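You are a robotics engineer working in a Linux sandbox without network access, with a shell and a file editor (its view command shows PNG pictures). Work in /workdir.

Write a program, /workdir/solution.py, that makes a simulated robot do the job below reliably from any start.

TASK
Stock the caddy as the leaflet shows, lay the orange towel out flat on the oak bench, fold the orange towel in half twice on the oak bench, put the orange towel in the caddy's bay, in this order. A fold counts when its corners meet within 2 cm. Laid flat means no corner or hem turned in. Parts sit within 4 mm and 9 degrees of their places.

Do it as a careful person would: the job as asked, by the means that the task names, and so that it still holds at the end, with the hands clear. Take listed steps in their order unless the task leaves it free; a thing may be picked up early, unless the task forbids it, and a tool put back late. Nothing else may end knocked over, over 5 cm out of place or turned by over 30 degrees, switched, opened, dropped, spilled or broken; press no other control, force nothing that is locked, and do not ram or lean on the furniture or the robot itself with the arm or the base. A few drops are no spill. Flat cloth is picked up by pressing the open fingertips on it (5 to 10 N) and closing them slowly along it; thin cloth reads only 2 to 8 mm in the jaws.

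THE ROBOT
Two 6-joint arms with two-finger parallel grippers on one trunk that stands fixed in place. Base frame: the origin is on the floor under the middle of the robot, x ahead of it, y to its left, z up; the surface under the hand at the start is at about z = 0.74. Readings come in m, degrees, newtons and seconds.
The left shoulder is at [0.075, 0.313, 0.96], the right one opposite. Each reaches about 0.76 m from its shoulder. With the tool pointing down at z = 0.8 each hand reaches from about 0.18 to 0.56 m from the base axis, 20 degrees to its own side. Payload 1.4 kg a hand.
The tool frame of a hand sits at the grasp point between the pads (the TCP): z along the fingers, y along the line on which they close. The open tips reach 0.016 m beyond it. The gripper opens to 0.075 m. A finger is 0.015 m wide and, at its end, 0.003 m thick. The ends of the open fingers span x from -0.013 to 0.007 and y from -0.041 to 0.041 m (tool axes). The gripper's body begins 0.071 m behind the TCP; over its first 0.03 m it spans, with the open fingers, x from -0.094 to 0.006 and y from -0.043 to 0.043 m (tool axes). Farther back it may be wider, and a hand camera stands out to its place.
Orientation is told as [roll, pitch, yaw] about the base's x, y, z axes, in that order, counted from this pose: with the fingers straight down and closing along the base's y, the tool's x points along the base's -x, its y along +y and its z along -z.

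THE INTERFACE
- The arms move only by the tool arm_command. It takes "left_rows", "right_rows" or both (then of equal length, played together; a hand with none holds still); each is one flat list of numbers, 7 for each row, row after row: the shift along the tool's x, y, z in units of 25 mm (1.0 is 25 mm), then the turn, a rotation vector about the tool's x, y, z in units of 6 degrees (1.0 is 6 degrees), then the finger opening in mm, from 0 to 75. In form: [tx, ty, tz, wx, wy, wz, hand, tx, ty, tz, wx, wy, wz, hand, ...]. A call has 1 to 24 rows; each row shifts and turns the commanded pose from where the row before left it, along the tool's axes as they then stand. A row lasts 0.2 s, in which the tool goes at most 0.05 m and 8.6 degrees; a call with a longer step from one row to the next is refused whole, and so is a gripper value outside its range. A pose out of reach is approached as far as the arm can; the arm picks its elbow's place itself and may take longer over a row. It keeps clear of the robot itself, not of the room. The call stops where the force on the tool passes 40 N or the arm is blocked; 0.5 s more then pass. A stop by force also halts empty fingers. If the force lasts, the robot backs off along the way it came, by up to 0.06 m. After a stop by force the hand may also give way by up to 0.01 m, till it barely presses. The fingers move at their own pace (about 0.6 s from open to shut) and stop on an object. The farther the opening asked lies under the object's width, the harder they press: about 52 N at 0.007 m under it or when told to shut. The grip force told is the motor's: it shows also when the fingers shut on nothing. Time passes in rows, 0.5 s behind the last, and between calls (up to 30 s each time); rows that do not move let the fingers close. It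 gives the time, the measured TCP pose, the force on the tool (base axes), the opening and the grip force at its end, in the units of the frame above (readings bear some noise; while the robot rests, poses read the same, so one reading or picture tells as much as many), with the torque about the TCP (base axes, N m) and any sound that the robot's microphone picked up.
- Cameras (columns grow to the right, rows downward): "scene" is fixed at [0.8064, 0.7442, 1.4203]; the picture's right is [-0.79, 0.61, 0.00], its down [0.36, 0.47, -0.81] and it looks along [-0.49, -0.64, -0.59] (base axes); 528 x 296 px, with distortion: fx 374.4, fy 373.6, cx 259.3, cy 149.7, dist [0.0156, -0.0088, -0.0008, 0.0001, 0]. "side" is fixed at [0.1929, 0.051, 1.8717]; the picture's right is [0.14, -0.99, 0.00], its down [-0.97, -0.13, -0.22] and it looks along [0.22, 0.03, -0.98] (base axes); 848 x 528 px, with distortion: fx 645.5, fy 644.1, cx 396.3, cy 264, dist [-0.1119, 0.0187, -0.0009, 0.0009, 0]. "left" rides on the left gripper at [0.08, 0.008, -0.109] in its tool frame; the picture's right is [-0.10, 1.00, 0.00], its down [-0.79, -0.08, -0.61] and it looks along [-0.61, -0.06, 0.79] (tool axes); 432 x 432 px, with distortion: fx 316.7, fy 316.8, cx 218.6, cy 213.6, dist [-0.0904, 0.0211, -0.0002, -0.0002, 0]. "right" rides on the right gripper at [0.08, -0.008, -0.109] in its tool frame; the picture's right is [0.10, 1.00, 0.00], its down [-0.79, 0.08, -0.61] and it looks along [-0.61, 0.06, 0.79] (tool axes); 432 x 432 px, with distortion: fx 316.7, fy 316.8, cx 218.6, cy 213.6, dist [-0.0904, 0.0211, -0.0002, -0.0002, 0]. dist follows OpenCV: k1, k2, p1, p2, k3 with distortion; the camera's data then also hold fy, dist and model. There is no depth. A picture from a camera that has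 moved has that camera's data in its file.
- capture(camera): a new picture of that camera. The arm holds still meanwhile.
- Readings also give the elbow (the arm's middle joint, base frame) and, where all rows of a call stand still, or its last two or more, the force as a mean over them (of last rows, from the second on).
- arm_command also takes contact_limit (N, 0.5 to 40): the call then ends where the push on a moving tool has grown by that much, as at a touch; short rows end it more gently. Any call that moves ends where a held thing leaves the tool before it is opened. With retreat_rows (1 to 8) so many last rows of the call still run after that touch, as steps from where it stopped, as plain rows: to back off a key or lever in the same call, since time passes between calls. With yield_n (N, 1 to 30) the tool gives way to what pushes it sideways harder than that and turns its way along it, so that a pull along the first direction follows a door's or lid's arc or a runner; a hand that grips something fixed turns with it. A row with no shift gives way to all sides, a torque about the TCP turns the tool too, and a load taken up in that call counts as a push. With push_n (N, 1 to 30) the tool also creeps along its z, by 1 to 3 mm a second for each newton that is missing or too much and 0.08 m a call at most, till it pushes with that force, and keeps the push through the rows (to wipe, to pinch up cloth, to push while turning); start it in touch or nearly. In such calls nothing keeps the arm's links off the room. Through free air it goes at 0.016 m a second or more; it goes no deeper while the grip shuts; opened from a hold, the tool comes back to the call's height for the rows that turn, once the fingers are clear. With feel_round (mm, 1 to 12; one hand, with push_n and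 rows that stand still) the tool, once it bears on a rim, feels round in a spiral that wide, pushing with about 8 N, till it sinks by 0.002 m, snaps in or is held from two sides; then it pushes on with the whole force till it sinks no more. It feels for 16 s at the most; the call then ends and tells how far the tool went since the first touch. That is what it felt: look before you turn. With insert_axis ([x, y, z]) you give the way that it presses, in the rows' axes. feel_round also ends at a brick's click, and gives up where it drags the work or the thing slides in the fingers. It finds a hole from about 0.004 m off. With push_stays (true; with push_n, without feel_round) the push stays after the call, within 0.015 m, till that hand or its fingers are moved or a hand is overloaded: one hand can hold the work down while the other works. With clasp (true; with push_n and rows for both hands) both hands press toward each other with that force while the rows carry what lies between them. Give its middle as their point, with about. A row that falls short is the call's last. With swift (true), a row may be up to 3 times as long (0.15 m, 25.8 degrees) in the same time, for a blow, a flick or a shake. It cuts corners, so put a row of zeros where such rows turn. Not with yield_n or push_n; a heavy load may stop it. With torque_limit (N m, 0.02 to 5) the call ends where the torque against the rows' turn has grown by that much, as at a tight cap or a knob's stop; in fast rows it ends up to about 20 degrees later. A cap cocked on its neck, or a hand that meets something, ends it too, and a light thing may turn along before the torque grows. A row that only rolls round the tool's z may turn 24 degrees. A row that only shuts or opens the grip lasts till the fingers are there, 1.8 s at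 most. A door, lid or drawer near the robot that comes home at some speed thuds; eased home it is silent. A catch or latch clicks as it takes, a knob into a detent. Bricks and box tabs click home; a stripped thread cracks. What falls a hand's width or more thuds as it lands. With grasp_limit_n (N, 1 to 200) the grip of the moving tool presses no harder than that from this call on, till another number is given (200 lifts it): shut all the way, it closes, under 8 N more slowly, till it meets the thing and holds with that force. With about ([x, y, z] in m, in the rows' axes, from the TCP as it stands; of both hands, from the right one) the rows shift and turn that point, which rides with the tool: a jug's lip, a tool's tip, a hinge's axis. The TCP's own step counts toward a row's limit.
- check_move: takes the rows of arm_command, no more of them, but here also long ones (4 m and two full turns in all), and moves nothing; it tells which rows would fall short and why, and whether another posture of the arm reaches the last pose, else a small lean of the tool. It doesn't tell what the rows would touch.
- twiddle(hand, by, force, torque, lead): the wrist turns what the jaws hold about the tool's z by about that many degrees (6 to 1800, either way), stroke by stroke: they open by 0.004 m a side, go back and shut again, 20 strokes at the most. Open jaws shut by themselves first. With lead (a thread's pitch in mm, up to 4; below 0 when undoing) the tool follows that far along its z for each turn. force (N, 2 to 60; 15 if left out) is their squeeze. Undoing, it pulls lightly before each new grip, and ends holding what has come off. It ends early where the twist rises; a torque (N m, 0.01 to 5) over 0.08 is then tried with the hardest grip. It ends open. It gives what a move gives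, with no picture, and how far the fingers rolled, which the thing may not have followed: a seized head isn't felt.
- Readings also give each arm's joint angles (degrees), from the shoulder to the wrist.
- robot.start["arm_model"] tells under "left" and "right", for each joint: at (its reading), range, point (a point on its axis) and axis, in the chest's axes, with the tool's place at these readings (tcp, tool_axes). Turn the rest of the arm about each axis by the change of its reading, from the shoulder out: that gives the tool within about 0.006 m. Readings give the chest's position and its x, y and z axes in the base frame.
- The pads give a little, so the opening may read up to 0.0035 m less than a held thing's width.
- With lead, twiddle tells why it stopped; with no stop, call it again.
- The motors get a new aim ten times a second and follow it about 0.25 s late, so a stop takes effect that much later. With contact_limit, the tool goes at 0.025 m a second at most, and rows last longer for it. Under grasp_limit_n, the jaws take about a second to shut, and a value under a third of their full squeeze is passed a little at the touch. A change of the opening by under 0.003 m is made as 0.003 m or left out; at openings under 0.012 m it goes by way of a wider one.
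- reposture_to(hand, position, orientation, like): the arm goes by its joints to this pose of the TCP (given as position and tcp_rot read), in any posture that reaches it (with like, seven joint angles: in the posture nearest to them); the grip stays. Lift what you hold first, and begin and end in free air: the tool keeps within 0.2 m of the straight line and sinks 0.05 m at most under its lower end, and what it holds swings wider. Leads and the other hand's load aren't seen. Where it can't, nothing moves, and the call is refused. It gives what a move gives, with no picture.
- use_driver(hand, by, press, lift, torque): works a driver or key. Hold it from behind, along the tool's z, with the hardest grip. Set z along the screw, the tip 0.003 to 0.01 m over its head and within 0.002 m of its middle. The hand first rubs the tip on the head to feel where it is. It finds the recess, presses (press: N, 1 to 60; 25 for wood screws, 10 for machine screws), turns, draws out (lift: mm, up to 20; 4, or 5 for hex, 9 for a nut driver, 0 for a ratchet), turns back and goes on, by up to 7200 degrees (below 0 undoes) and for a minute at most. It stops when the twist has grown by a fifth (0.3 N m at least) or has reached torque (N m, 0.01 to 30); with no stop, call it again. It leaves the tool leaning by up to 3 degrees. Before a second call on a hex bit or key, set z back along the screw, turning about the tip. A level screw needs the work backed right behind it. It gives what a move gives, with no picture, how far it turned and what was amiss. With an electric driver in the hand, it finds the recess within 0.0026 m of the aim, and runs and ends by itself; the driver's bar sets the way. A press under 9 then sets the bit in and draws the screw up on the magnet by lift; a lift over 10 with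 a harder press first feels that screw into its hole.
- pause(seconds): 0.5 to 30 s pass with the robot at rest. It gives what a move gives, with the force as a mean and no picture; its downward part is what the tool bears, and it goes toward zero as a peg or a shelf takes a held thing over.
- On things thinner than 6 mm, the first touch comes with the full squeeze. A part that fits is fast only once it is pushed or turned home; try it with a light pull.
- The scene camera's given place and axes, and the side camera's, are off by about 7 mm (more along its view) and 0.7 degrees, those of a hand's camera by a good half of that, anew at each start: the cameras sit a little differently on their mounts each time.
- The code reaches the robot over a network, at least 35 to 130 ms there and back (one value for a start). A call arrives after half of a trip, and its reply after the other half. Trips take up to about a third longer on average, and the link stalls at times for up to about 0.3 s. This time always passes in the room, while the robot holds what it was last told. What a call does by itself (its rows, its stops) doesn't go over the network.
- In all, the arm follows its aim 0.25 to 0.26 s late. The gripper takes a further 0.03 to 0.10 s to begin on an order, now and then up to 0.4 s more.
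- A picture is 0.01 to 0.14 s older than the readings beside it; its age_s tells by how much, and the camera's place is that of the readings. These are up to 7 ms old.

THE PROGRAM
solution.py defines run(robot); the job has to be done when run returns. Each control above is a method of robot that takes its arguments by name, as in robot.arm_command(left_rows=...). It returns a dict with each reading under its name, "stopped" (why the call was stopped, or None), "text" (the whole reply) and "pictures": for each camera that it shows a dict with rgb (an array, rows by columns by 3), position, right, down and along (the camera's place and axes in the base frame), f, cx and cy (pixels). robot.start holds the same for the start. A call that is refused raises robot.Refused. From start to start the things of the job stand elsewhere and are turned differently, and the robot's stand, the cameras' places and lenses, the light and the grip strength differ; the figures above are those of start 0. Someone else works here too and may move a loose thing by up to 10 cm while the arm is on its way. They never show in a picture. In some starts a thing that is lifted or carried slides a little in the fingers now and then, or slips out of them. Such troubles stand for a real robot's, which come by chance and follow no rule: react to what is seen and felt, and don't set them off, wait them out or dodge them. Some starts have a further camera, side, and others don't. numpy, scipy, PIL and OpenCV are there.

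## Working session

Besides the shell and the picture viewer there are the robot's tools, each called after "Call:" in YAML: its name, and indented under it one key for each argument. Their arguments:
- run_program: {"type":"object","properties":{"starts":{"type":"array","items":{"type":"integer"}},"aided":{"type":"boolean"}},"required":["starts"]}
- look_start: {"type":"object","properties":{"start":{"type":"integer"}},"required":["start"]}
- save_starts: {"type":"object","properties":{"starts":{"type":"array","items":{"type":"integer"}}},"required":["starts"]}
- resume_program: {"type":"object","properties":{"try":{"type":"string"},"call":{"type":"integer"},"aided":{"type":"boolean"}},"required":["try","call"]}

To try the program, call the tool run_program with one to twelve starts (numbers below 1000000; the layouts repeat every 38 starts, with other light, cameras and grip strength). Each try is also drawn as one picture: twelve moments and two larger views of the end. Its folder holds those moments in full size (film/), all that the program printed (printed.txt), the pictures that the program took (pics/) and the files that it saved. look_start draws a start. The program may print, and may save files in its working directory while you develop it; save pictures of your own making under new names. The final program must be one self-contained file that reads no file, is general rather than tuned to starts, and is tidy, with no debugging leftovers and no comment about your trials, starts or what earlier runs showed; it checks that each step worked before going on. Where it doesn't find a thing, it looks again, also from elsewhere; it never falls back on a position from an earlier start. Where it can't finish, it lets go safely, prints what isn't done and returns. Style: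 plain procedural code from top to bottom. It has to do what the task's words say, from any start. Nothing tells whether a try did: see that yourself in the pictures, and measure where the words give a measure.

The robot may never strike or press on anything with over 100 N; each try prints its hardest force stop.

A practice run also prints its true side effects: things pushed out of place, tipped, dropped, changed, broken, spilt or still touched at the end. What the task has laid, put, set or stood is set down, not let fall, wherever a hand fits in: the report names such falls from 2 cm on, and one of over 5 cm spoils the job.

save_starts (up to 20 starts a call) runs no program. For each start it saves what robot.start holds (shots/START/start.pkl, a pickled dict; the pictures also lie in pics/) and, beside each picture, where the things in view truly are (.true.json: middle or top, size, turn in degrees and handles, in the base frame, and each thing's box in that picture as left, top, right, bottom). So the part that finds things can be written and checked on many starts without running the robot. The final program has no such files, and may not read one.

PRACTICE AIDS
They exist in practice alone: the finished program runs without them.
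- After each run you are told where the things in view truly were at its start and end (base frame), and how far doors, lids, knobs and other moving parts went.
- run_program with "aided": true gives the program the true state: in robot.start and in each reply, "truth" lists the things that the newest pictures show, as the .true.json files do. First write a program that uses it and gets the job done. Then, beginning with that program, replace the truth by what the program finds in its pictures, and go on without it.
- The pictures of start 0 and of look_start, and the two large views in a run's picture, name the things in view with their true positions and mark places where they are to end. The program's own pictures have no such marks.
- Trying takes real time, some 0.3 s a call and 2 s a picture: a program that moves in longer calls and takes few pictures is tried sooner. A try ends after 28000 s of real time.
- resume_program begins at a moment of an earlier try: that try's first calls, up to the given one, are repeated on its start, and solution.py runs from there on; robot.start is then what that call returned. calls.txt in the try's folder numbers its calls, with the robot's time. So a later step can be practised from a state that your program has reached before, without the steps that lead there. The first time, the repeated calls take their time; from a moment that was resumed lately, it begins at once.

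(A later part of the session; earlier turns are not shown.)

```bash
cd /workdir; wc -l src/*.py; cat mk.sh; cat src/job.py; cat src/dev.py; cat t55.py
```

```text
    81 src/bench.py
   175 src/cal.py
    43 src/cam.py
    66 src/dev.py
    56 src/devmore.py
    63 src/devmotion.py
   156 src/job.py
    96 src/kin.py
   367 src/move.py
    54 src/see.py
   231 src/see2.py
   413 src/stock.py
   202 src/survey.py
   950 src/towel.py
  2953 total
cat src/kin.py src/cam.py src/see.py prof.py src/see2.py src/cal.py src/bench.py src/move.py src/survey.py src/stock.py $(ls src/towel.py 2>/dev/null) ${1:-src/job.py} src/dev.py > solution.py; python -m py_compile solution.py


# ---------------------------------------------------------------- the job

def see_caddy():
    """Finds the caddy anew."""
    park("left")
    for turn, tilt in ((0, 10), (45, 10)):
        view = look_at("right", np.mean([hole_of(name) for name in SUPPLIES], axis=0), turn, tilt, 0.3)
        seen = view and spot(view, "caddy")
        log('caddy', truth_of(seen) if seen else None)  #dev
        if seen:
            record(view, seen, 0.008)
            return True
    return look_for("caddy")


def see_layers(layers):
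    return see_towel(BENCH_Z + layers * PLY / 1.5)


def fold_to_strip(cloth):
    """Folds the flat towel once. Gives it as it is then seen and where its lower corners lie, or None."""
    for misses in range(4):
        under = fold_once(cloth, misses)
        cloth = see_layers(2 if under else 1)
        if under and cloth:
            return cloth, under
        if not cloth or not is_flat(cloth):
            break
    return None


def fold_to_packet(cloth, under, slack):
    """Checks the first fold at both ends, and makes the second. Gives what fold_again gives."""
    for misses in range(4):
        if not cloth or not is_strip(cloth):
            break
        corners = {hand: see_corners(hand, cloth, heading(way), BENCH_Z + 2 * PLY) for hand, way in (("right", -90), ("left", 180))}
        if not all(corners.values()):
            break
        corners = {hand: seen + [under[hand]] * (not misses) for hand, seen in corners.items()}
        log('STRIP', [round(1000 * spread(c), 1) for c in corners.values()], {h[0]: (u[:2] * 1000).round(1).tolist() for h, u in under.items()})  #dev
        if spread(corners["right"]) > 0.017 + slack or spread(corners["left"]) > 0.021:
            break
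        if lower := fold_again(cloth, corners, misses):
            return lower
        cloth = see_layers(2)
    return None


def square_up(see, floor, under, lie, within):
    """Looks at the twice folded towel, and trims its upper half till all four corners lie within so much. Gives it as it is then seen, or None."""
    step = 0.002
    for attempt in range(6):
        cloth = see()
        corners = cloth and shows_as(cloth, 0.125, 0.205, 0.85, 0.04) and see_corners("right", cloth, state["hems"], floor + 4 * PLY)
        if not corners or spread(corners) > 0.06:
            break
        off = spread(corners + [under] * (under is not None))
        log('PACKET', round(1000 * off, 1), None if under is None else (under[:2] * 1000).round(1), is_packet(cloth), creased(cloth, 0.034))  #dev
        if off < within + 0.0007 * attempt and is_packet(cloth) and not forced(attempt, floor):
            return cloth
        if attempt == 5:
            break
        width, under = trim(cloth, corners[0], corner_of(cloth, state["hems"])[0] if under is None else under, lie, floor, step)
        if width is None:
            return cloth if off < within + 0.003 and is_packet(cloth) else None
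        step += 0.004 * (width <= 0.0056) - 0.004 * (width >= 0.0113)
    return None


def stow_towel(cloth, lie, slack):
    """Puts the folded towel into the bay. False if it doesn't then lie there with its corners together."""
    hems = state["hems"]
    for attempt in range(6):
        see_caddy()
        if not attempt and hem_options(cloth)[0][0][0] < 2:
            shove(cloth)
        elif stow(cloth, attempt):
            lie = rot(UP * math.radians(bearing(state["hems"]) - bearing(hems))) @ lie
            cloth = square_up(see_stowed, CADDY_FLOOR, None, lie, 0.018)
            snap('end', ('scene',))  #dev
            return bool(cloth) and in_bay(cloth)
        cloth = square_up(lambda: see_layers(4), BENCH_Z, None, lie, 0.017 + slack)
        if not cloth:
            break
    return False


def do_job(undone):
    """Does the steps in their order, and strikes each from the list when it is seen to be done."""
    if not survey():
        return
    log('survey', layout(), {n: truth_of(t) for n, t in state['things'].items() if n in PROFILES or n == 'caddy'}, state.get('front'))  #dev
    for name in SUPPLIES:
        state['busy'] = name  #dev
        if not (stock(name) or not any(holding(hand) for hand in OTHER) and stock(name)):
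            return
        log('STOCK', name, True, true_miss(name))  #dev
        del undone[0]
    mark('stocked')  #dev
    set_grip(OTHER, 0.075, grasp_limit_n=200)
    see_caddy()
    middle, ahead = make_room()
    mark('room')  #dev
    for slack in np.linspace(0, 0.003, 8):
        undone[:] = TOWEL_STEPS
        cloth = lay_flat(middle, ahead)
        mark('laid')  #dev
        if not cloth:
            break
        del undone[0]
        strip = fold_to_strip(cloth)
        lower = strip and fold_to_packet(*strip, slack)
        cloth = lower and square_up(lambda: see_layers(4), BENCH_Z, *lower, 0.0155 + slack)
        if cloth:
            del undone[0]
            if stow_towel(cloth, lower[1], slack):
                del undone[0]
                break
        log('ROUND', undone)  #dev
    log('ROUND', undone or None)  #dev
    if "tray home" in state and not (see_tray() and slide_tray(state["tray home"])):
        undone.append("slide the tray back")


def let_go_safely():
    """Sets down what the hands still hold, and takes them away."""
    for hand in OTHER:
        if holding(hand):
            put_aside(hand)
        if holding(hand):
            lower(hand, level_at(foot_now(hand)))
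            let_go(hand, UP)
    pinching = [hand for hand in OTHER if not state["held"][hand] and state["grip"][hand] == 0]
    if pinching:
        put_down(pinching)
    for hand in OTHER:
        park(hand)


TOWEL_STEPS = ["lay the towel flat", "fold the towel twice", "put the towel in the bay"]


def run(robot):
    undone = ["stock the %s supply" % name for name in SUPPLIES] + TOWEL_STEPS
    begin(robot)
    for part in (lambda: do_job(undone), let_go_safely):
        try:
            part()
        except Exception as error:
            log(traceback.format_exc())  #dev
            if isinstance(error, TimeoutError): return  #dev
            print("stopped:", repr(error))
    print("not done: " + ", ".join(undone) if undone else "done")


import pickle, time, traceback
LOG = []
NM = dict(blue='blue screen spray', red='red air blower', white='white swab tube', yellow='yellow key brush', green='green gel tub', purple='purple lube bottle', pink='pink keycap puller', caddy='grey cleaning caddy', towel='orange towel', tray='beige supplies tray')
TRUTH = {}
np.set_printoptions(suppress=True, legacy='1.25', linewidth=300)
def log(*a):
    with open('log.txt', 'a') as f: print('%d' % state.get('reply', {}).get('time', 0), '#%d' % len(LOG), *a, file=f)
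def extra():
    return ' | '.join(l[:260] for l in state['reply']['text'].split('\n') if not l.startswith(('left_', 'right_', 'time', 'chest', 'left joint', 'right joint', 'stopped')) and l.strip() and 'truth' not in l[:20])
def keep(view, reply):
    for t in reply.get('truth') or []:
        o = TRUTH.get(t['name'])
        if o and 'centre' in t and 'centre' in o and np.linalg.norm(np.subtract(t['centre'], o['centre'])) > 0.008 and t['name'] != NM.get(state.get('busy')):
            log('MOVED', t['name'], o['centre'], t['centre'], t.get('tilt'))
        TRUTH[t['name']] = t
    LOG.append(dict({k: view[k] for k in ('K', 'dist', 't', 'R', 'hand', 'joints', 'opening', 'tool')}, png=cv2.imencode('.png', view['rgb'])[1], truth=reply.get('truth'),
                    held=state['held'][view['hand']], things={n: {k: v for k, v in t.items()} for n, t in state['things'].items()}, unknowns=dict(state['unknowns'])))
def truth_of(t):
    T = TRUTH.get(NM[t['name']])
    o = 'm%.2f n%d ' % (t['match'], len(t['edges'][0])) if 'match' in t else ''
    if not T: return o + str(np.round(t['at'], 3))
    c = t['at'] + (t['axes'][:, 2] * HEIGHTS[t['name']] / 2 if t['name'] in HEIGHTS else -0.014 * UP)
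    return o + 'err' + str(np.round((c - T['centre']) * 1000, 1)) + ' tilt %s' % T.get('tilt')
def true_miss(name):
    T, C = TRUTH.get(NM[name]), TRUTH.get(NM['caddy'])
    if not T or not C: return ''
    h = np.array(C['centre']) + rot(UP * np.radians(C['yaw'])) @ [RINGS[name][0], RINGS[name][1], 0.014 + HEIGHTS[name] / 2]
    return 'miss' + str(np.round((T['centre'] - h) * 1000, 1)) + ' tilt %s' % T.get('tilt')
def save():
    pickle.dump(dict(log=LOG, snaps=SNAPS, cloths=CLOTHS, state={k: v for k, v in state.items() if k not in ('robot', 'reply')}), open('log.pkl', 'wb'))
def mark(name):
    state['reply'] = state['robot'].arm_command(left_rows=STILL + [state['grip']['left']])
    log('MARK', name, state['reply']['time'])
    pickle.dump({k: v for k, v in state.items() if k not in ('robot',)} | dict(reply={k: v for k, v in state['reply'].items() if k != 'pictures'}), open(name + '.pkl', 'wb'))
LAYOUTS = {0: [0.407, -0.29], 1: [0.46, -0.345], 2: [0.507, -0.415], 3: [0.332, -0.326], 4: [0.535, -0.339], 5: [0.473, -0.293], 6: [0.451, -0.374], 7: [0.446, -0.377], 8: [0.414, -0.446], 9: [0.554, -0.425], 10: [0.499, -0.39], 11: [0.321, -0.293], 12: [0.472, -0.315], 13: [0.524, -0.368], 14: [0.444, -0.334], 15: [0.419, -0.312], 16: [0.461, -0.405], 17: [0.462, -0.335], 18: [0.511, -0.36], 19: [0.46, -0.437], 20: [0.478, -0.295], 21: [0.419, -0.318], 22: [0.439, -0.261], 23: [0.428, -0.438], 24: [0.416, -0.301], 25: [0.391, -0.383], 26: [0.465, -0.442], 27: [0.451, -0.306], 28: [0.369, -0.373], 29: [0.449, -0.355], 30: [0.365, -0.455], 31: [0.466, -0.382], 32: [0.475, -0.305], 33: [0.497, -0.355], 34: [0.469, -0.28], 35: [0.455, -0.198], 36: [0.455, -0.452], 37: [0.543, -0.425]}
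def layout():
    c = state['things']['caddy']['at'][:2]
    return min(LAYOUTS, key=lambda i: np.linalg.norm(c - LAYOUTS[i]))
def snap(tag, cams=('side', 'scene')):
    if tag == 'seen' and state['reply']['time'] > CAP: raise TimeoutError('cap')
    for c in cams:
        r = state['robot'].capture(camera=c)
        for t in r.get('truth') or []: TRUTH[t['name']] = t
        SNAPS.append((tag, c, cv2.imencode('.png', r['pictures'][c]['rgb'])[1]))
    T = TRUTH.get(NM['towel'])
    if T: log('TOWEL', tag, (np.array(T['own_corners']) * 1000).round().astype(int).tolist(), T['lies_open'], T['top_z'], {k: v for k, v in T.items() if k not in ('name', 'centre', 'corners', 'own_corners', 'lies_open', 'top_z', 'box')} or '')
SNAPS = []; CLOTHS = []; CAP = 2100; VAR = dict(stroke=0.0, trims=0)
def true_corners():
    T = TRUTH.get(NM['towel'])
    return 'true%s' % (np.array(T['own_corners']) * 1000).round().astype(int).tolist() if T else ''
def forced(attempt, floor):
    VAR['stroke'] = 0.03 * ((layout() + attempt) % 2)
    want = state['reply']['time'] < CAP - 350 and ((floor == BENCH_Z and VAR['trims'] < 2) or (floor > BENCH_Z and attempt < 1))
    VAR['trims'] += want
    return want
job = run
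def run(robot):
    t0 = time.time()
    try:
        job(robot)
    except Exception:
        log(traceback.format_exc()); print('CRASH')
    log('END real', round(time.time() - t0), 'cpu', round(time.process_time()))
    save()
exec(open('t38.py').read().split('\nif __name__')[0])
exec(open('src/job.py').read())
import pickle
SL=[];OUT=[];VAR=dict(near=float(os.environ.get('NEAR',.078)),lean=0,bench=None,side=os.environ.get('SIDE','crease'))
def snap(*a): pass
def mark(n): pass
def extra(): return ''
def keep(*a): pass
def log(*a):
    if a[0]=='station':
        if 'stow' in OUT[-1] and a[2]['r'][2]>.95: OUT.append(' stow:%d,%d,%d'%(a[2]['r'][2]*1000,*a[2]['r'][3:5]))
        SL.append(a[1])
        if a[1]<-2 and os.environ.get('V'): print('   ',OUT[-1],*a[1:])
    if a[0]=='fold1' and a[1]<0 and os.environ.get('V'): print('   ',a)
    if a[0] in('fold1',): OUT.append(' f1 %d'%round(a[1]))
    if a[0]=='fold2': OUT.append(' f2 '+'/'.join('%d'%round(p[0]) for p in a[2]))
    if a[0]=='stow': OUT.append(' stow %d yaw%d t%d/%d l%d way%d'%(round(a[2]),a[3][3],a[3][4],a[5][4],a[5][5],bearing(a[4]))+str([int(t) for t in a[6]]))
    if a[0]=='closed' and a[6]: OUT.append(' sc%d'%a[6])
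    if a[0]=='straddle': OUT.append(' straddle %d t%d'%(a[1],a[2][4]))
    if a[0]=='open strip': OUT.append(' os %d'%a[2])
    if a[0]=='unfold': OUT.append(' uf '+'/'.join('%d'%round(p[0]) for p in a[1]))
    if a[0]=='shove': OUT.append(' SHOVE'+a[1][0])
    if a[0]=='travel' and state['held']['right']: OUT.append(' lift%d'%(a[2]*100))
    if a[0]=='travel' and a[3]<-0.004: OUT.append(' TR%s%d'%(a[1],a[3]*1000))
    if a[0] in('IN THE WAY','PUT DOWN','PINCH FAILED','draw out'): OUT.append(' '+a[0])
D=open('src/dev.py').read(); exec(D[D.index('def straddle'):D.index('def true_spread')])
def fake(middle,ahead,half):
    span=np.arange(-0.32,0.32,FINE); P=np.stack(np.broadcast_arrays(middle[0]+span[:,None],middle[1]+span[None,:],CLOTH_Z),-1)
    m=((np.abs((P-middle)@ahead)<half[0]+.002)&(np.abs((P-middle)@cross(UP,ahead))<half[1]+.002)).astype(np.float32)
    g=globals(); old={k:g[k] for k in('project','sample','colour_mask','dark_lines')}
    g.update(project=lambda *a:0,sample=lambda im,p:im,colour_mask=lambda *a:m,dark_lines=lambda v:m*0)
    c=cloth_map([{'clear':m*0+1}],middle); g.update(old); return c
class Robot:
    def __init__(s):
        s.pose={h:(np.array([.29,SIDES[h]*.39,.97]),tool_axes(0)) for h in OTHER}; s.w={h:.075 for h in OTHER}; s.t=0; s.shut=.004; s.calls=0
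    def reply(s):
        r={'stopped':None,'time':s.t,'text':''}
        for h,(p,R) in s.pose.items():
            p=p+max(0,.7415-true_pose(h,joints_for(h,p,R))[0][2]+.016)*UP
            r.update({h+'_position':p,h+'_tcp_rot':Rotation.from_matrix(R@TOOL_DOWN.T).as_euler('xyz',degrees=True),h+'_grip_width':s.w[h],h+'_contact_force':[0,0,0]})
        return r
    def arm_command(s,grasp_limit_n=None,**k):
        assert len({len(v) for v in k.values()})==1
        for name,rows in k.items():
            h=name[:-5]; rows=np.reshape(rows,(-1,7)); assert len(rows)<=24 and np.isfinite(rows).all()
            for r in rows:
                assert np.linalg.norm(r[:3])<=2 and np.linalg.norm(r[3:6])*6<=8.6 and 0<=r[6]<=75,r
                p,R=s.pose[h]; s.pose[h]=p+R@r[:3]*.025,R@rot(np.radians(r[3:6]*6)); s.w[h]=max(s.shut,r[6]/1000)
        s.t+=len(rows)*.2+.7; s.calls+=1; return s.reply()
LAG=LAG*0
look=lambda h:None
edge_shift=lambda *a:0
see_tray=lambda:True
def slide_tray(g): state['things']['tray']['at']=g
def layout(): return S
def part(name):
    for h in OTHER: park(h)
    OUT.append('%s/%d'%(name,round(min(SL))) if SL else name); SL.clear()
for S in map(int,sys.argv[1:]):
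    setup(S); t0=time.time(); del state['things']['towel']; OUT.clear()
    R=state['robot']=Robot(); state.update(reply=R.reply(),loose={h:np.zeros(6) for h in OTHER},way={h:np.zeros(6) for h in OTHER},held={h:None for h in OTHER},grip={h:75. for h in OTHER}); state['aim']={h:read_pose(h) for h in OTHER}
    middle,ahead=make_room()
    OUT.append('%2d f%.2f (%.3f %5.2f %3d) r%d%s'%(S,state['front'],*middle[:2],bearing(ahead),1000*gaps(patch_points(middle,ahead),('bench','towel','leaflet')).min(),'T'*('tray home' in state)))
    c=fake(middle,ahead,(.155,.155)); note_towel(middle,ahead)
    for held in (None,ahead)*(not os.environ.get('Q')):
        holds,way=plan_laying(c,15,held,[],ahead,.05,.008); hang_and_lay(pinch(holds,.05,8,np.zeros(3),THINNEST),way,middle,ahead,.05); part(' lay%d'%bearing(way))
    OUT.append(' %d'%(1000*(slope_to(middle,-ahead)[0]-slope_to(middle,-ahead)[-1])[0]))
    if not os.environ.get('Q'): fold_once(c,0); part('')
    c=fake(middle-.0775*ahead,ahead,(.0775,.155)); R.shut=.008; fold_again(c,0); part('')
    c=fake(middle-.0775*ahead-.0775*cross(UP,ahead),ahead,(.0775,.0775)); R.shut=.016
    m=hem_options(c)[0][0][0]; OUT.append(' hem%.0f'%m)
    if m<2: shove(c); c=fake(c['middle']+[0,.09,0],ahead,(.0775,.0775))
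    stow(c); part('')
    if os.environ.get('X'):
        c=fake(middle-.0775*ahead-.0775*cross(UP,ahead),ahead,(.0775,.0775)); VAR['bench']=c['middle']; stow(c); part(''); VAR['bench']=None; straddle(c,.022); part(' str'); R.shut=.008; unfold(c,0); part(' unf'); R.shut=.004; open_strip(fake(middle-.0775*ahead,ahead,(.0775,.155)),middle,ahead); part(' open')
    if S%4==0 and not os.environ.get('Q'):
        draw_out(c,45,middle,.05,.008); part(''); put_down(['left','right'])
    print(''.join(OUT),'%.0fs'%(time.time()-t0),flush=True)
```

```bash
cd /workdir; cat src/move.py
```

```text
# ---------------------------------------------------------------- moving
# Rows are steps from the commanded pose, which is kept in state["aim"]. Friction holds each joint back by its
# lag, so the aim leads by that much along the way the joint last turned.

LAG = np.array([0.3, 0.8, 0.55, 0.4, 0.35, 0.35])
STIFFNESS = np.radians([80, 80, 80, 10, 10, 10])
BACKLASH = np.array([0.1, 0, 0, 0, 0, 0])
STILL = [0.0] * 6


def read_pose(hand):
    reply = state["reply"]
    return np.array(reply[hand + "_position"]), Rotation.from_euler("xyz", reply[hand + "_tcp_rot"], degrees=True).as_matrix() @ TOOL_DOWN


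def joints_now(hand):
    return joints_for(hand, *read_pose(hand)) + state["loose"][hand]


def tool_now(hand):
    return true_pose(hand, joints_now(hand))


def width_now(hand):
    return state["reply"][hand + "_grip_width"]


def play(rows, **options):
    """Plays rows, a list for each hand; tells why they were stopped, if they were."""
    for first in range(0, len(next(iter(rows.values()))), 24):
        flat = {hand + "_rows": [float(x) for row in part[first:first + 24] for x in row] for hand, part in rows.items()}
        before = {hand: joints_now(hand) for hand in rows}
        state["reply"] = state["robot"].arm_command(**flat, **options)
        for hand in rows:
            state["loose"][hand] = np.clip(before[hand] - joints_for(hand, *read_pose(hand)), -BACKLASH, BACKLASH)
        if state["reply"]["stopped"] or "out of reach" in state["reply"]["text"]:
            for hand in rows:
                state["aim"][hand] = read_pose(hand)
            return state["reply"]["stopped"] or "out of reach"
    return None


def command(paths, touching=False, opening=None):
    """Leads each hand through its list of joint readings; the lists are equally long. The fingers go evenly to the opening, if one is given."""
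    aims, runs = {}, {}
    for hand, path in paths.items():
        last, way, runs[hand] = joints_now(hand), state["way"][hand], np.zeros(6)
        aims[hand] = [state["aim"][hand]]
        for q in path:
            moving = np.abs(q - last) > 0.06
            turned = np.where(moving, np.sign(q - last), way)
            runs[hand] = np.where(turned == way, runs[hand], 0) + np.abs(q - last) * moving
            way, last = turned, np.where(moving, q, last)
            aims[hand].append(pose_for(hand, q + LAG * way))
        state["way"][hand], state["aim"][hand] = way, aims[hand][-1]
    rows = {hand: [] for hand in paths}
    for k in range(len(path)):
        steps = {hand: (a[k + 1][0] - a[k][0], rotvec(a[k][1].T @ a[k + 1][1])) for hand, a in aims.items()}
        count = max(int(max(np.linalg.norm(shift) / 0.048, np.linalg.norm(turn) / 0.145)) + 1 for shift, turn in steps.values())
        for hand, (shift, turn) in steps.items():
            for part in range(count):
                axes = aims[hand][k][1] @ rot(turn * part / count)
                rows[hand].append([*(shift @ axes / count / 0.025), *(np.degrees(turn) / count / 6), state["grip"][hand]])
    for hand in paths:
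        rows[hand].append(STILL + [state["grip"][hand]])
        if opening is not None:
            rows[hand] = [row[:6] + [1000 * width] for row, width in zip(rows[hand], np.linspace(np.clip(width_now(hand), 0, 0.075), opening, len(rows[hand])))]
            state["grip"][hand] = 1000 * opening
    stopped = play(rows)
    for hand, path in paths.items():
        if not stopped and not touching:
            state["loose"][hand] = np.where(runs[hand] > 0.6, -BACKLASH * state["way"][hand], state["loose"][hand])
            q, aimed = joints_now(hand), joints_for(hand, *state["aim"][hand])
            missed = np.linalg.norm(pose_for(hand, q)[0] - pose_for(hand, path[-1])[0]) > 0.02
            state["aim"][hand] = pose_for(hand, np.where((runs[hand] > 0.4) | missed, q + LAG * state["way"][hand], aimed))
        log('move', hand[0], len(rows[hand]), 't' * touching, np.round(tool_now(hand)[0], 4), np.round((tool_now(hand)[0] - true_pose(hand, path[-1])[0]) * 1000, 1), round(width_now(hand) * 1000, 1), stopped or '', extra())  #dev
    return stopped


def set_grip(hands, opening, **options):
    for hand in hands:
        state["grip"][hand] = opening * 1000.0
    return play({hand: [STILL + [opening * 1000.0]] for hand in hands}, **options)


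def levers(hand, point, q=None):
    """How a point of the tool moves for each degree of each joint."""
    q = joints_now(hand) if q is None else q
    places = np.array([p + R @ point for p, R in (pose_for(hand, q + 0.1 * e) for e in np.eye(7, 6, -1))])
    return (places[1:] - places[0]).T / 0.1


def aim_at(hand, q, count=1):
    """Takes the aim to these joint readings in so many rows. Gives how far the tool went."""
    before, start, rows = joints_now(hand), tool_now(hand)[0], []
    count = max(count, steps_between(state["aim"][hand], pose_for(hand, q), 0.03))
    for between in np.linspace(joints_for(hand, *state["aim"][hand]), q, count + 1)[1:]:
        (p, R), aim = state["aim"][hand], pose_for(hand, between)
        rows.append([*((aim[0] - p) @ R / 0.025), *(np.degrees(rotvec(R.T @ aim[1])) / 6), state["grip"][hand]])
        state["aim"][hand] = aim
    play({hand: rows + [STILL + [state["grip"][hand]]]})
    turned = joints_now(hand) - before
    state["way"][hand] = np.where(np.abs(turned) > 0.08, np.sign(turned), state["way"][hand])
    log('nudge', hand[0], np.round((tool_now(hand)[0] - start) * 1000, 1), np.round(state['reply'][hand + '_contact_force'], 1), state['reply']['stopped'] or '')  #dev
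    return tool_now(hand)[0] - start


def nudge(hand, down, aside=(0, 0, 0)):
    """Lowers the aim by a small step and shifts it with the least turn of the joints. Gives how far the tool went."""
    p, R = state["aim"][hand]
    point = state["held"][hand]["at"] if state["held"][hand] else np.zeros(3)
    return aim_at(hand, joints_for(hand, p - down * UP, R) + np.linalg.pinv(levers(hand, point)) @ aside)


def give_of(hand, point, force, q=None):
    """How far the joints give when the tool's point bears straight down with this force."""
    return -force * np.degrees(levers(hand, point, q)[2]) / STIFFNESS


def bearing_down(hand, point, force):
    """The aim, as joint readings, at which the tool's point bears straight down with this force."""
    turns = give_of(hand, point, force)
    return joints_now(hand) + turns + np.clip(turns, -LAG, LAG)


def press(hand, point, force):
    """Bears down on what the tool's point touches. Gives how far the tool went."""
    return aim_at(hand, bearing_down(hand, point, force), 2)


def relax(hand):
    """Gives way to the force on the tool, for when the robot has moved the aim by itself."""
    for _ in range(4):
        state["aim"][hand], force = read_pose(hand), np.array(state["reply"][hand + "_contact_force"])
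        if np.linalg.norm(force) < 4.5:
            return
        aim_at(hand, joints_for(hand, *read_pose(hand)) + 0.6 * np.degrees(force @ levers(hand, np.zeros(3))) / STIFFNESS, 2)
    state["aim"][hand] = read_pose(hand)


def poses_between(a, b, count):
    turn = rotvec(a[1].T @ b[1])
    return [(a[0] + (b[0] - a[0]) * k / count, a[1] @ rot(turn * k / count)) for k in range(1, count + 1)]


def steps_between(a, b, step):
    return int(max(np.linalg.norm(b[0] - a[0]) / step, np.linalg.norm(rotvec(a[1].T @ b[1])) / 0.12)) + 1


def straight(hand, a, b, step):
    return [read_joints(hand, *pose) for pose in poses_between(a, b, steps_between(a, b, step))]


def by_joints(hand, a, b, step):
    count = int(max(np.abs(b - a).max() / 6.5, np.linalg.norm(pose_for(hand, a)[0] - pose_for(hand, b)[0]) / step)) + 1
    return [a + (b - a) * k / count for k in range(1, count + 1)]


def slide(hand, goal, step=0.02):
    """Moves the tool in a straight line."""
    return command({hand: straight(hand, tool_now(hand), goal, step)})


def settle(hand, place, within):
    """Corrects the tool's place till it is within so much of the one wanted."""
    for _ in range(6):
        off = place - tool_now(hand)[0]
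        if np.linalg.norm(off * [1, 1, 0.6]) < within:
            break
        nudge(hand, 0.0, np.clip(off, -0.004, 0.004))


def look(hand):
    picture = state["robot"].capture(camera=hand)
    view = hand_view(hand, picture["pictures"][hand], width_now(hand))
    view["joints"] = view["joints"] + state["loose"][hand]
    place_view(view)
    keep(view, picture)  #dev
    return view


# ---------------------------------------------------------------- keeping clear

ENVELOPES = {"yellow": [(0.078, 0.012), (0.108, 0.0165)], "white": [(0.086, 0.016)], "red": [(0.074, 0.025), (0.086, 0.017), (0.128, 0.005)],
             "blue": [(0.09, 0.018), (0.128, 0.0105)], "pink": [(0.108, 0.011)], "purple": [(0.055, 0.0135), (0.084, 0.0085)], "green": [(0.056, 0.026)]}
HAND_BALLS = np.array([[-0.044, 0, -0.125, 0.04], [0.088, 0, -0.118, 0.026], [-0.005, 0, -0.003, 0.02]]
                      + [[x, side * y, z, r] for side in (-1, 1) for x, y, z, r in ((-0.045, 0.075, -0.07, 0.03), (-0.06, 0.02, -0.04, 0.022))])
HAND_HULL = np.array([[x, side * y, z] for side in (-1, 1) for y, z, xs in ((0.065, -0.06, (-0.094, -0.043, 0.008)), (0.065, -0.12, (-0.094, 0.008)), (0.054, -0.022, (-0.055, 0.008)),
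                                                                          (0.043, 0.016, (-0.015, 0.008)), (0.004, -0.119, (0.05, 0.1))) for x in xs])
WALL_Y = -0.6


@functools.lru_cache(None)
def gripper_balls(millimetres):
    """The gripper as balls in tool axes, rows of place and radius: first the two blades, then the rest."""
    half, blades = millimetres / 2000.0, []
    for back in np.linspace(0, 0.058, 7):
        low, high = max(-0.09, -0.009 - 1.45 * back), 0.007 - 0.09 * back
        for s in np.linspace(-1, 1, 2 + int((high - low) / 0.016)):
            thick = 0.003 + back * (0.12 + 0.26 * (1 - s * s))
            blades += [[(low + high + s * (high - low)) / 2, side * y, 0.016 - back, 0.0] for side in (-1, 1) for y in (half, half + thick)]
    outer = max(0.046, half + 0.024)
    rest = [[x, y, z, 0.004] for x in (-0.09, -0.067, -0.044, -0.021, 0.002) for y in np.linspace(-outer, outer, 9) for z in (-0.066, -0.097)]
    rest += [[x, y, -0.048, 0.004] for x in (-0.07, -0.044, -0.018) for y in (-outer, -half - 0.014, half + 0.014, outer)]
    rest += [[-0.044, 0, z, 0.042] for z in (-0.125, -0.16, -0.19)] + [[x, 0, -0.128, 0.009] for x in (0.0, 0.015, 0.03, 0.045, 0.06)]
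    return np.array(blades), np.array(rest + [[0.088, 0, -0.118, 0.03]])


def supply_balls(thing):
    angle = np.linspace(0, 2 * math.pi, 8, endpoint=False)
    heights = np.linspace(0, HEIGHTS[thing["name"]], 6)
    radii = [next(r for top, r in ENVELOPES[thing["name"]] if top >= h - 1e-6) for h in heights]
    own = np.array([[r * math.cos(a), r * math.sin(a), h] for h, r in zip(heights, radii) for a in angle])
    return np.column_stack([thing["at"] + own @ thing["axes"].T, np.zeros(len(own))])


def outside(a, b):
    """Distance from a body, given the distances beyond two of its faces that meet squarely."""
    return np.hypot(np.maximum(a, 0), np.maximum(b, 0)) + np.minimum(np.maximum(a, b), 0)


def gap_to_supply(thing, points):
    own = (points - thing["at"]) @ thing["axes"]
    out = np.hypot(own[:, 0], own[:, 1])
    return np.min([outside(out - r, np.maximum(own[:, 2] - top, -own[:, 2])) for top, r in ENVELOPES[thing["name"]]], axis=0)


def gap_to_box(thing, half, top, points):
    own = np.abs((points - thing["at"]) @ thing["axes"])
    return outside(outside(own[:, 0] - half[0], own[:, 1] - half[1]), points[:, 2] - top)


def gaps(points, without=()):
    """Distance of each point from all that stands about, but for what is named in without."""
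    found = [points[:, 1] - WALL_Y, outside(points[:, 0] - 0.14, points[:, 2] - 0.93)]
    if "bench" not in without:
        found.append(points[:, 2] - BENCH_Z)
    for name, thing in state["things"].items():
        if name in without:
            continue
        if name in PROFILES:
            found.append(gap_to_supply(thing, points))
        elif name == "leaflet":
            x, y, z = ((points - thing["at"]) @ thing["axes"]).T
            face = np.max([z * math.cos(LEAFLET_SLOPE) - x * math.sin(LEAFLET_SLOPE), z - LEAFLET_TOP, x - 0.22], axis=0)
            found.append(outside(face, np.abs(y) - LEAFLET_HALF) - 0.006)
        elif name == "caddy":
            in_bay = np.min(BAY_HALF - np.abs(((points - thing["at"]) @ thing["axes"])[:, :2] - BAY_MIDDLE[:2]), axis=1)
            found.append(np.maximum(gap_to_box(thing, CADDY_HALF, CADDY_TOP, points), np.minimum(in_bay, points[:, 2] - CADDY_FLOOR)))
        else:
            half, top = (TRAY_HALF, TRAY_TOP) if name == "tray" else (thing["half"], thing["top"])
            found.append(gap_to_box(thing, half, top, points))
    return np.min(found, axis=0)


def arm_parts(hand, pose, q):
    """The elbow, the wrist, and the way of the link beyond the wrist."""
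    out = heading(q[0])
    upper, link = (math.sin(a) * out + math.cos(a) * UP for a in np.radians([q[1], q[1] + q[2] + q[3]]))
    return ARM_BASE[hand] + SHOULDER_OUT * out + UPPER_ARM * upper, pose[0] - pose[1] @ WRIST_TO_TCP - WRIST_LINK * link, link


def arm_balls(hand, q):
    """The forearm, the wrist's motors and the gripper as a few balls, rows of place and radius."""
    p, R = pose_for(hand, q)
    elbow, wrist, link = arm_parts(hand, (p, R), q)
    hinge = cross(link, heading(q[0] + 90))
    arm = [[*(elbow + part * (wrist - elbow)), 0.05] for part in (0, 0.25, 0.5, 0.75)]
    arm += [[*(wrist + along * link + out * hinge), r] for along, out, r in ((0, 0, 0.055), (0.037, 0.06, 0.035), (0.074, 0.006, 0.036), (0.074, 0.066, 0.038))]
    return np.vstack([arm, np.column_stack([p + HAND_BALLS[:, :3] @ R.T, HAND_BALLS[:, 3]])])


def apart(a, b):
    """The distance between two sets of balls."""
    return float((np.linalg.norm(a[:, None, :3] - b[:, :3], axis=2) - a[:, None, 3] - b[:, 3]).min())


def to_trunk(pose):
    """How far the hand is from where the robot stops it short of the rail that runs across its front."""
    x, _, z = (pose[0] + HAND_HULL @ pose[1].T).T
    return float(np.minimum(outside(x - 0.161, z - 0.872), outside(x - 0.045, z - 1.0)).min())


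def clearance(hand, pose, opening, held=None, without=(), q=None):
    """The least distance of the hand, its forearm and what it holds from anything else."""
    p, R = pose
    balls = np.vstack(gripper_balls(round(opening * 1000)) + ((supply_balls(held),) if held else ()))
    elbow, wrist, _ = arm_parts(hand, pose, joints_for(hand, p, R) if q is None else q)
    points = np.vstack([p + balls[:, :3] @ R.T, wrist + np.linspace(0, 0.8, 5)[:, None] * (elbow - wrist)])
    camera = points[len(balls) - (len(supply_balls(held)) if held else 0) - 1]
    own_arm = np.linalg.norm((camera - ARM_BASE[hand])[:2]) - 0.085
    return min(float((gaps(points, without) - np.append(balls[:, 3], [0.045] * 5)).min()), own_arm, 1.5 * to_trunk(pose))


def within_reach(hand, pose):
    return min(joint_margin(read_joints(hand, *pose)), joints_for(hand, *pose)[2] - JOINT_LOW[2] + 6)


def raised(hand, pose, z):
    """The pose at height z or above, drawn toward the arm as far as its reach needs."""
    p = np.array([pose[0][0], pose[0][1], max(z, pose[0][2])])
    for _ in range(12):
        if z <= pose[0][2] or within_reach(hand, (p, pose[1])) > 0:
            break
        p = p + 0.015 * unit((ARM_BASE[hand] - p) * [1, 1, 0])
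    return p, pose[1]


def travel(hand, goal, without=()):
    """Takes the hand to the goal by the lowest way that keeps clear of everything."""
    start, held = tool_now(hand), state["held"][hand]
    opening, step = max(width_now(hand), state["grip"][hand] / 1000.0), 0.028 if held else 0.04
    ends = [(pose[0], clearance(hand, pose, opening, held, without)) for pose in (start, goal)]
    best, other = None, arm_balls(OTHER[hand], joints_now(OTHER[hand]))
    for lift in np.arange(0, 0.25, 0.03):
        z = min(start[0][2], goal[0][2]) + lift
        up, over = raised(hand, start, z), raised(hand, goal, z)
        first, second = read_joints(hand, *up), read_joints(hand, *over)
        path = straight(hand, start, up, 0.02) + [first] if z > start[0][2] + 0.005 else []
        path += by_joints(hand, first, second, step)
        path += [second] + straight(hand, over, goal, 0.02) if z > goal[0][2] + 0.005 else [read_joints(hand, *goal)]
        spare = 1.0
        for q in by_halves(path):
            pose = true_pose(hand, q)
            need = min([0.025] + [gap + 0.25 * np.linalg.norm(pose[0] - p) for p, gap in ends]) - 0.003
            spare = min(spare, clearance(hand, pose, opening, held, without, q) - need, (joint_margin(q) + 3) / 500, apart(arm_balls(hand, q), other) - 0.008)
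        if best is None or spare > best[0]:
            best = spare, path
        if spare >= 0:
            break
    log('travel', hand[0], round(lift, 2), round(best[0], 3), np.round([e[1] for e in ends], 3))  #dev
    return command({hand: best[1]})


def by_halves(path):
    return path + [(a + b) / 2 for a, b in zip(path, path[1:])]


def park(hand):
    side = np.sign(ARM_BASE[hand][1])
    if side * tool_now(hand)[0][1] < 0.36 or tool_now(hand)[0][2] < 0.93:
        travel(hand, (np.array([0.29, side * 0.39, 0.97]), tool_axes(side * 15, 0)))


def lookout(hand, target, turn, tilt, distance):
    """A clear pose from which the hand's camera sees the target, near the wanted turn from the arm's way, tilt and distance."""
    place, _ = mount_of(hand)
    yaw, best = bearing(target - ARM_BASE[hand]), None
    options = [(abs(more) + 0.7 * abs(lean) + 200 * farther + 40 * (1 - part), more, lean, farther, part) for more in (0, 10, 20, 30, 40)
               for lean in (0, -12, 12) for farther in (0, 0.04, 0.09, 0.15) for part in (1.0, 0.5)]
    for _, more, lean, farther, part in sorted(options):
        R = tool_axes(yaw + part * turn, tilt + more, lean)
        pose = target - R @ (place + (distance + farther) * unit([-0.38, -0.04 * np.sign(place[1]), 0.92])), R
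        if within_reach(hand, pose) > 2 and clearance(hand, pose, state["grip"][hand] / 1000.0, state["held"][hand]) > state["berth"]:
            best = pose
            break
    return best


def look_at(hand, target, turn=0, tilt=0, distance=0.28):
    pose = lookout(hand, np.asarray(target, float), turn, tilt, distance)
    if pose is None:
        return None
    travel(hand, pose)
    return look(hand)
```

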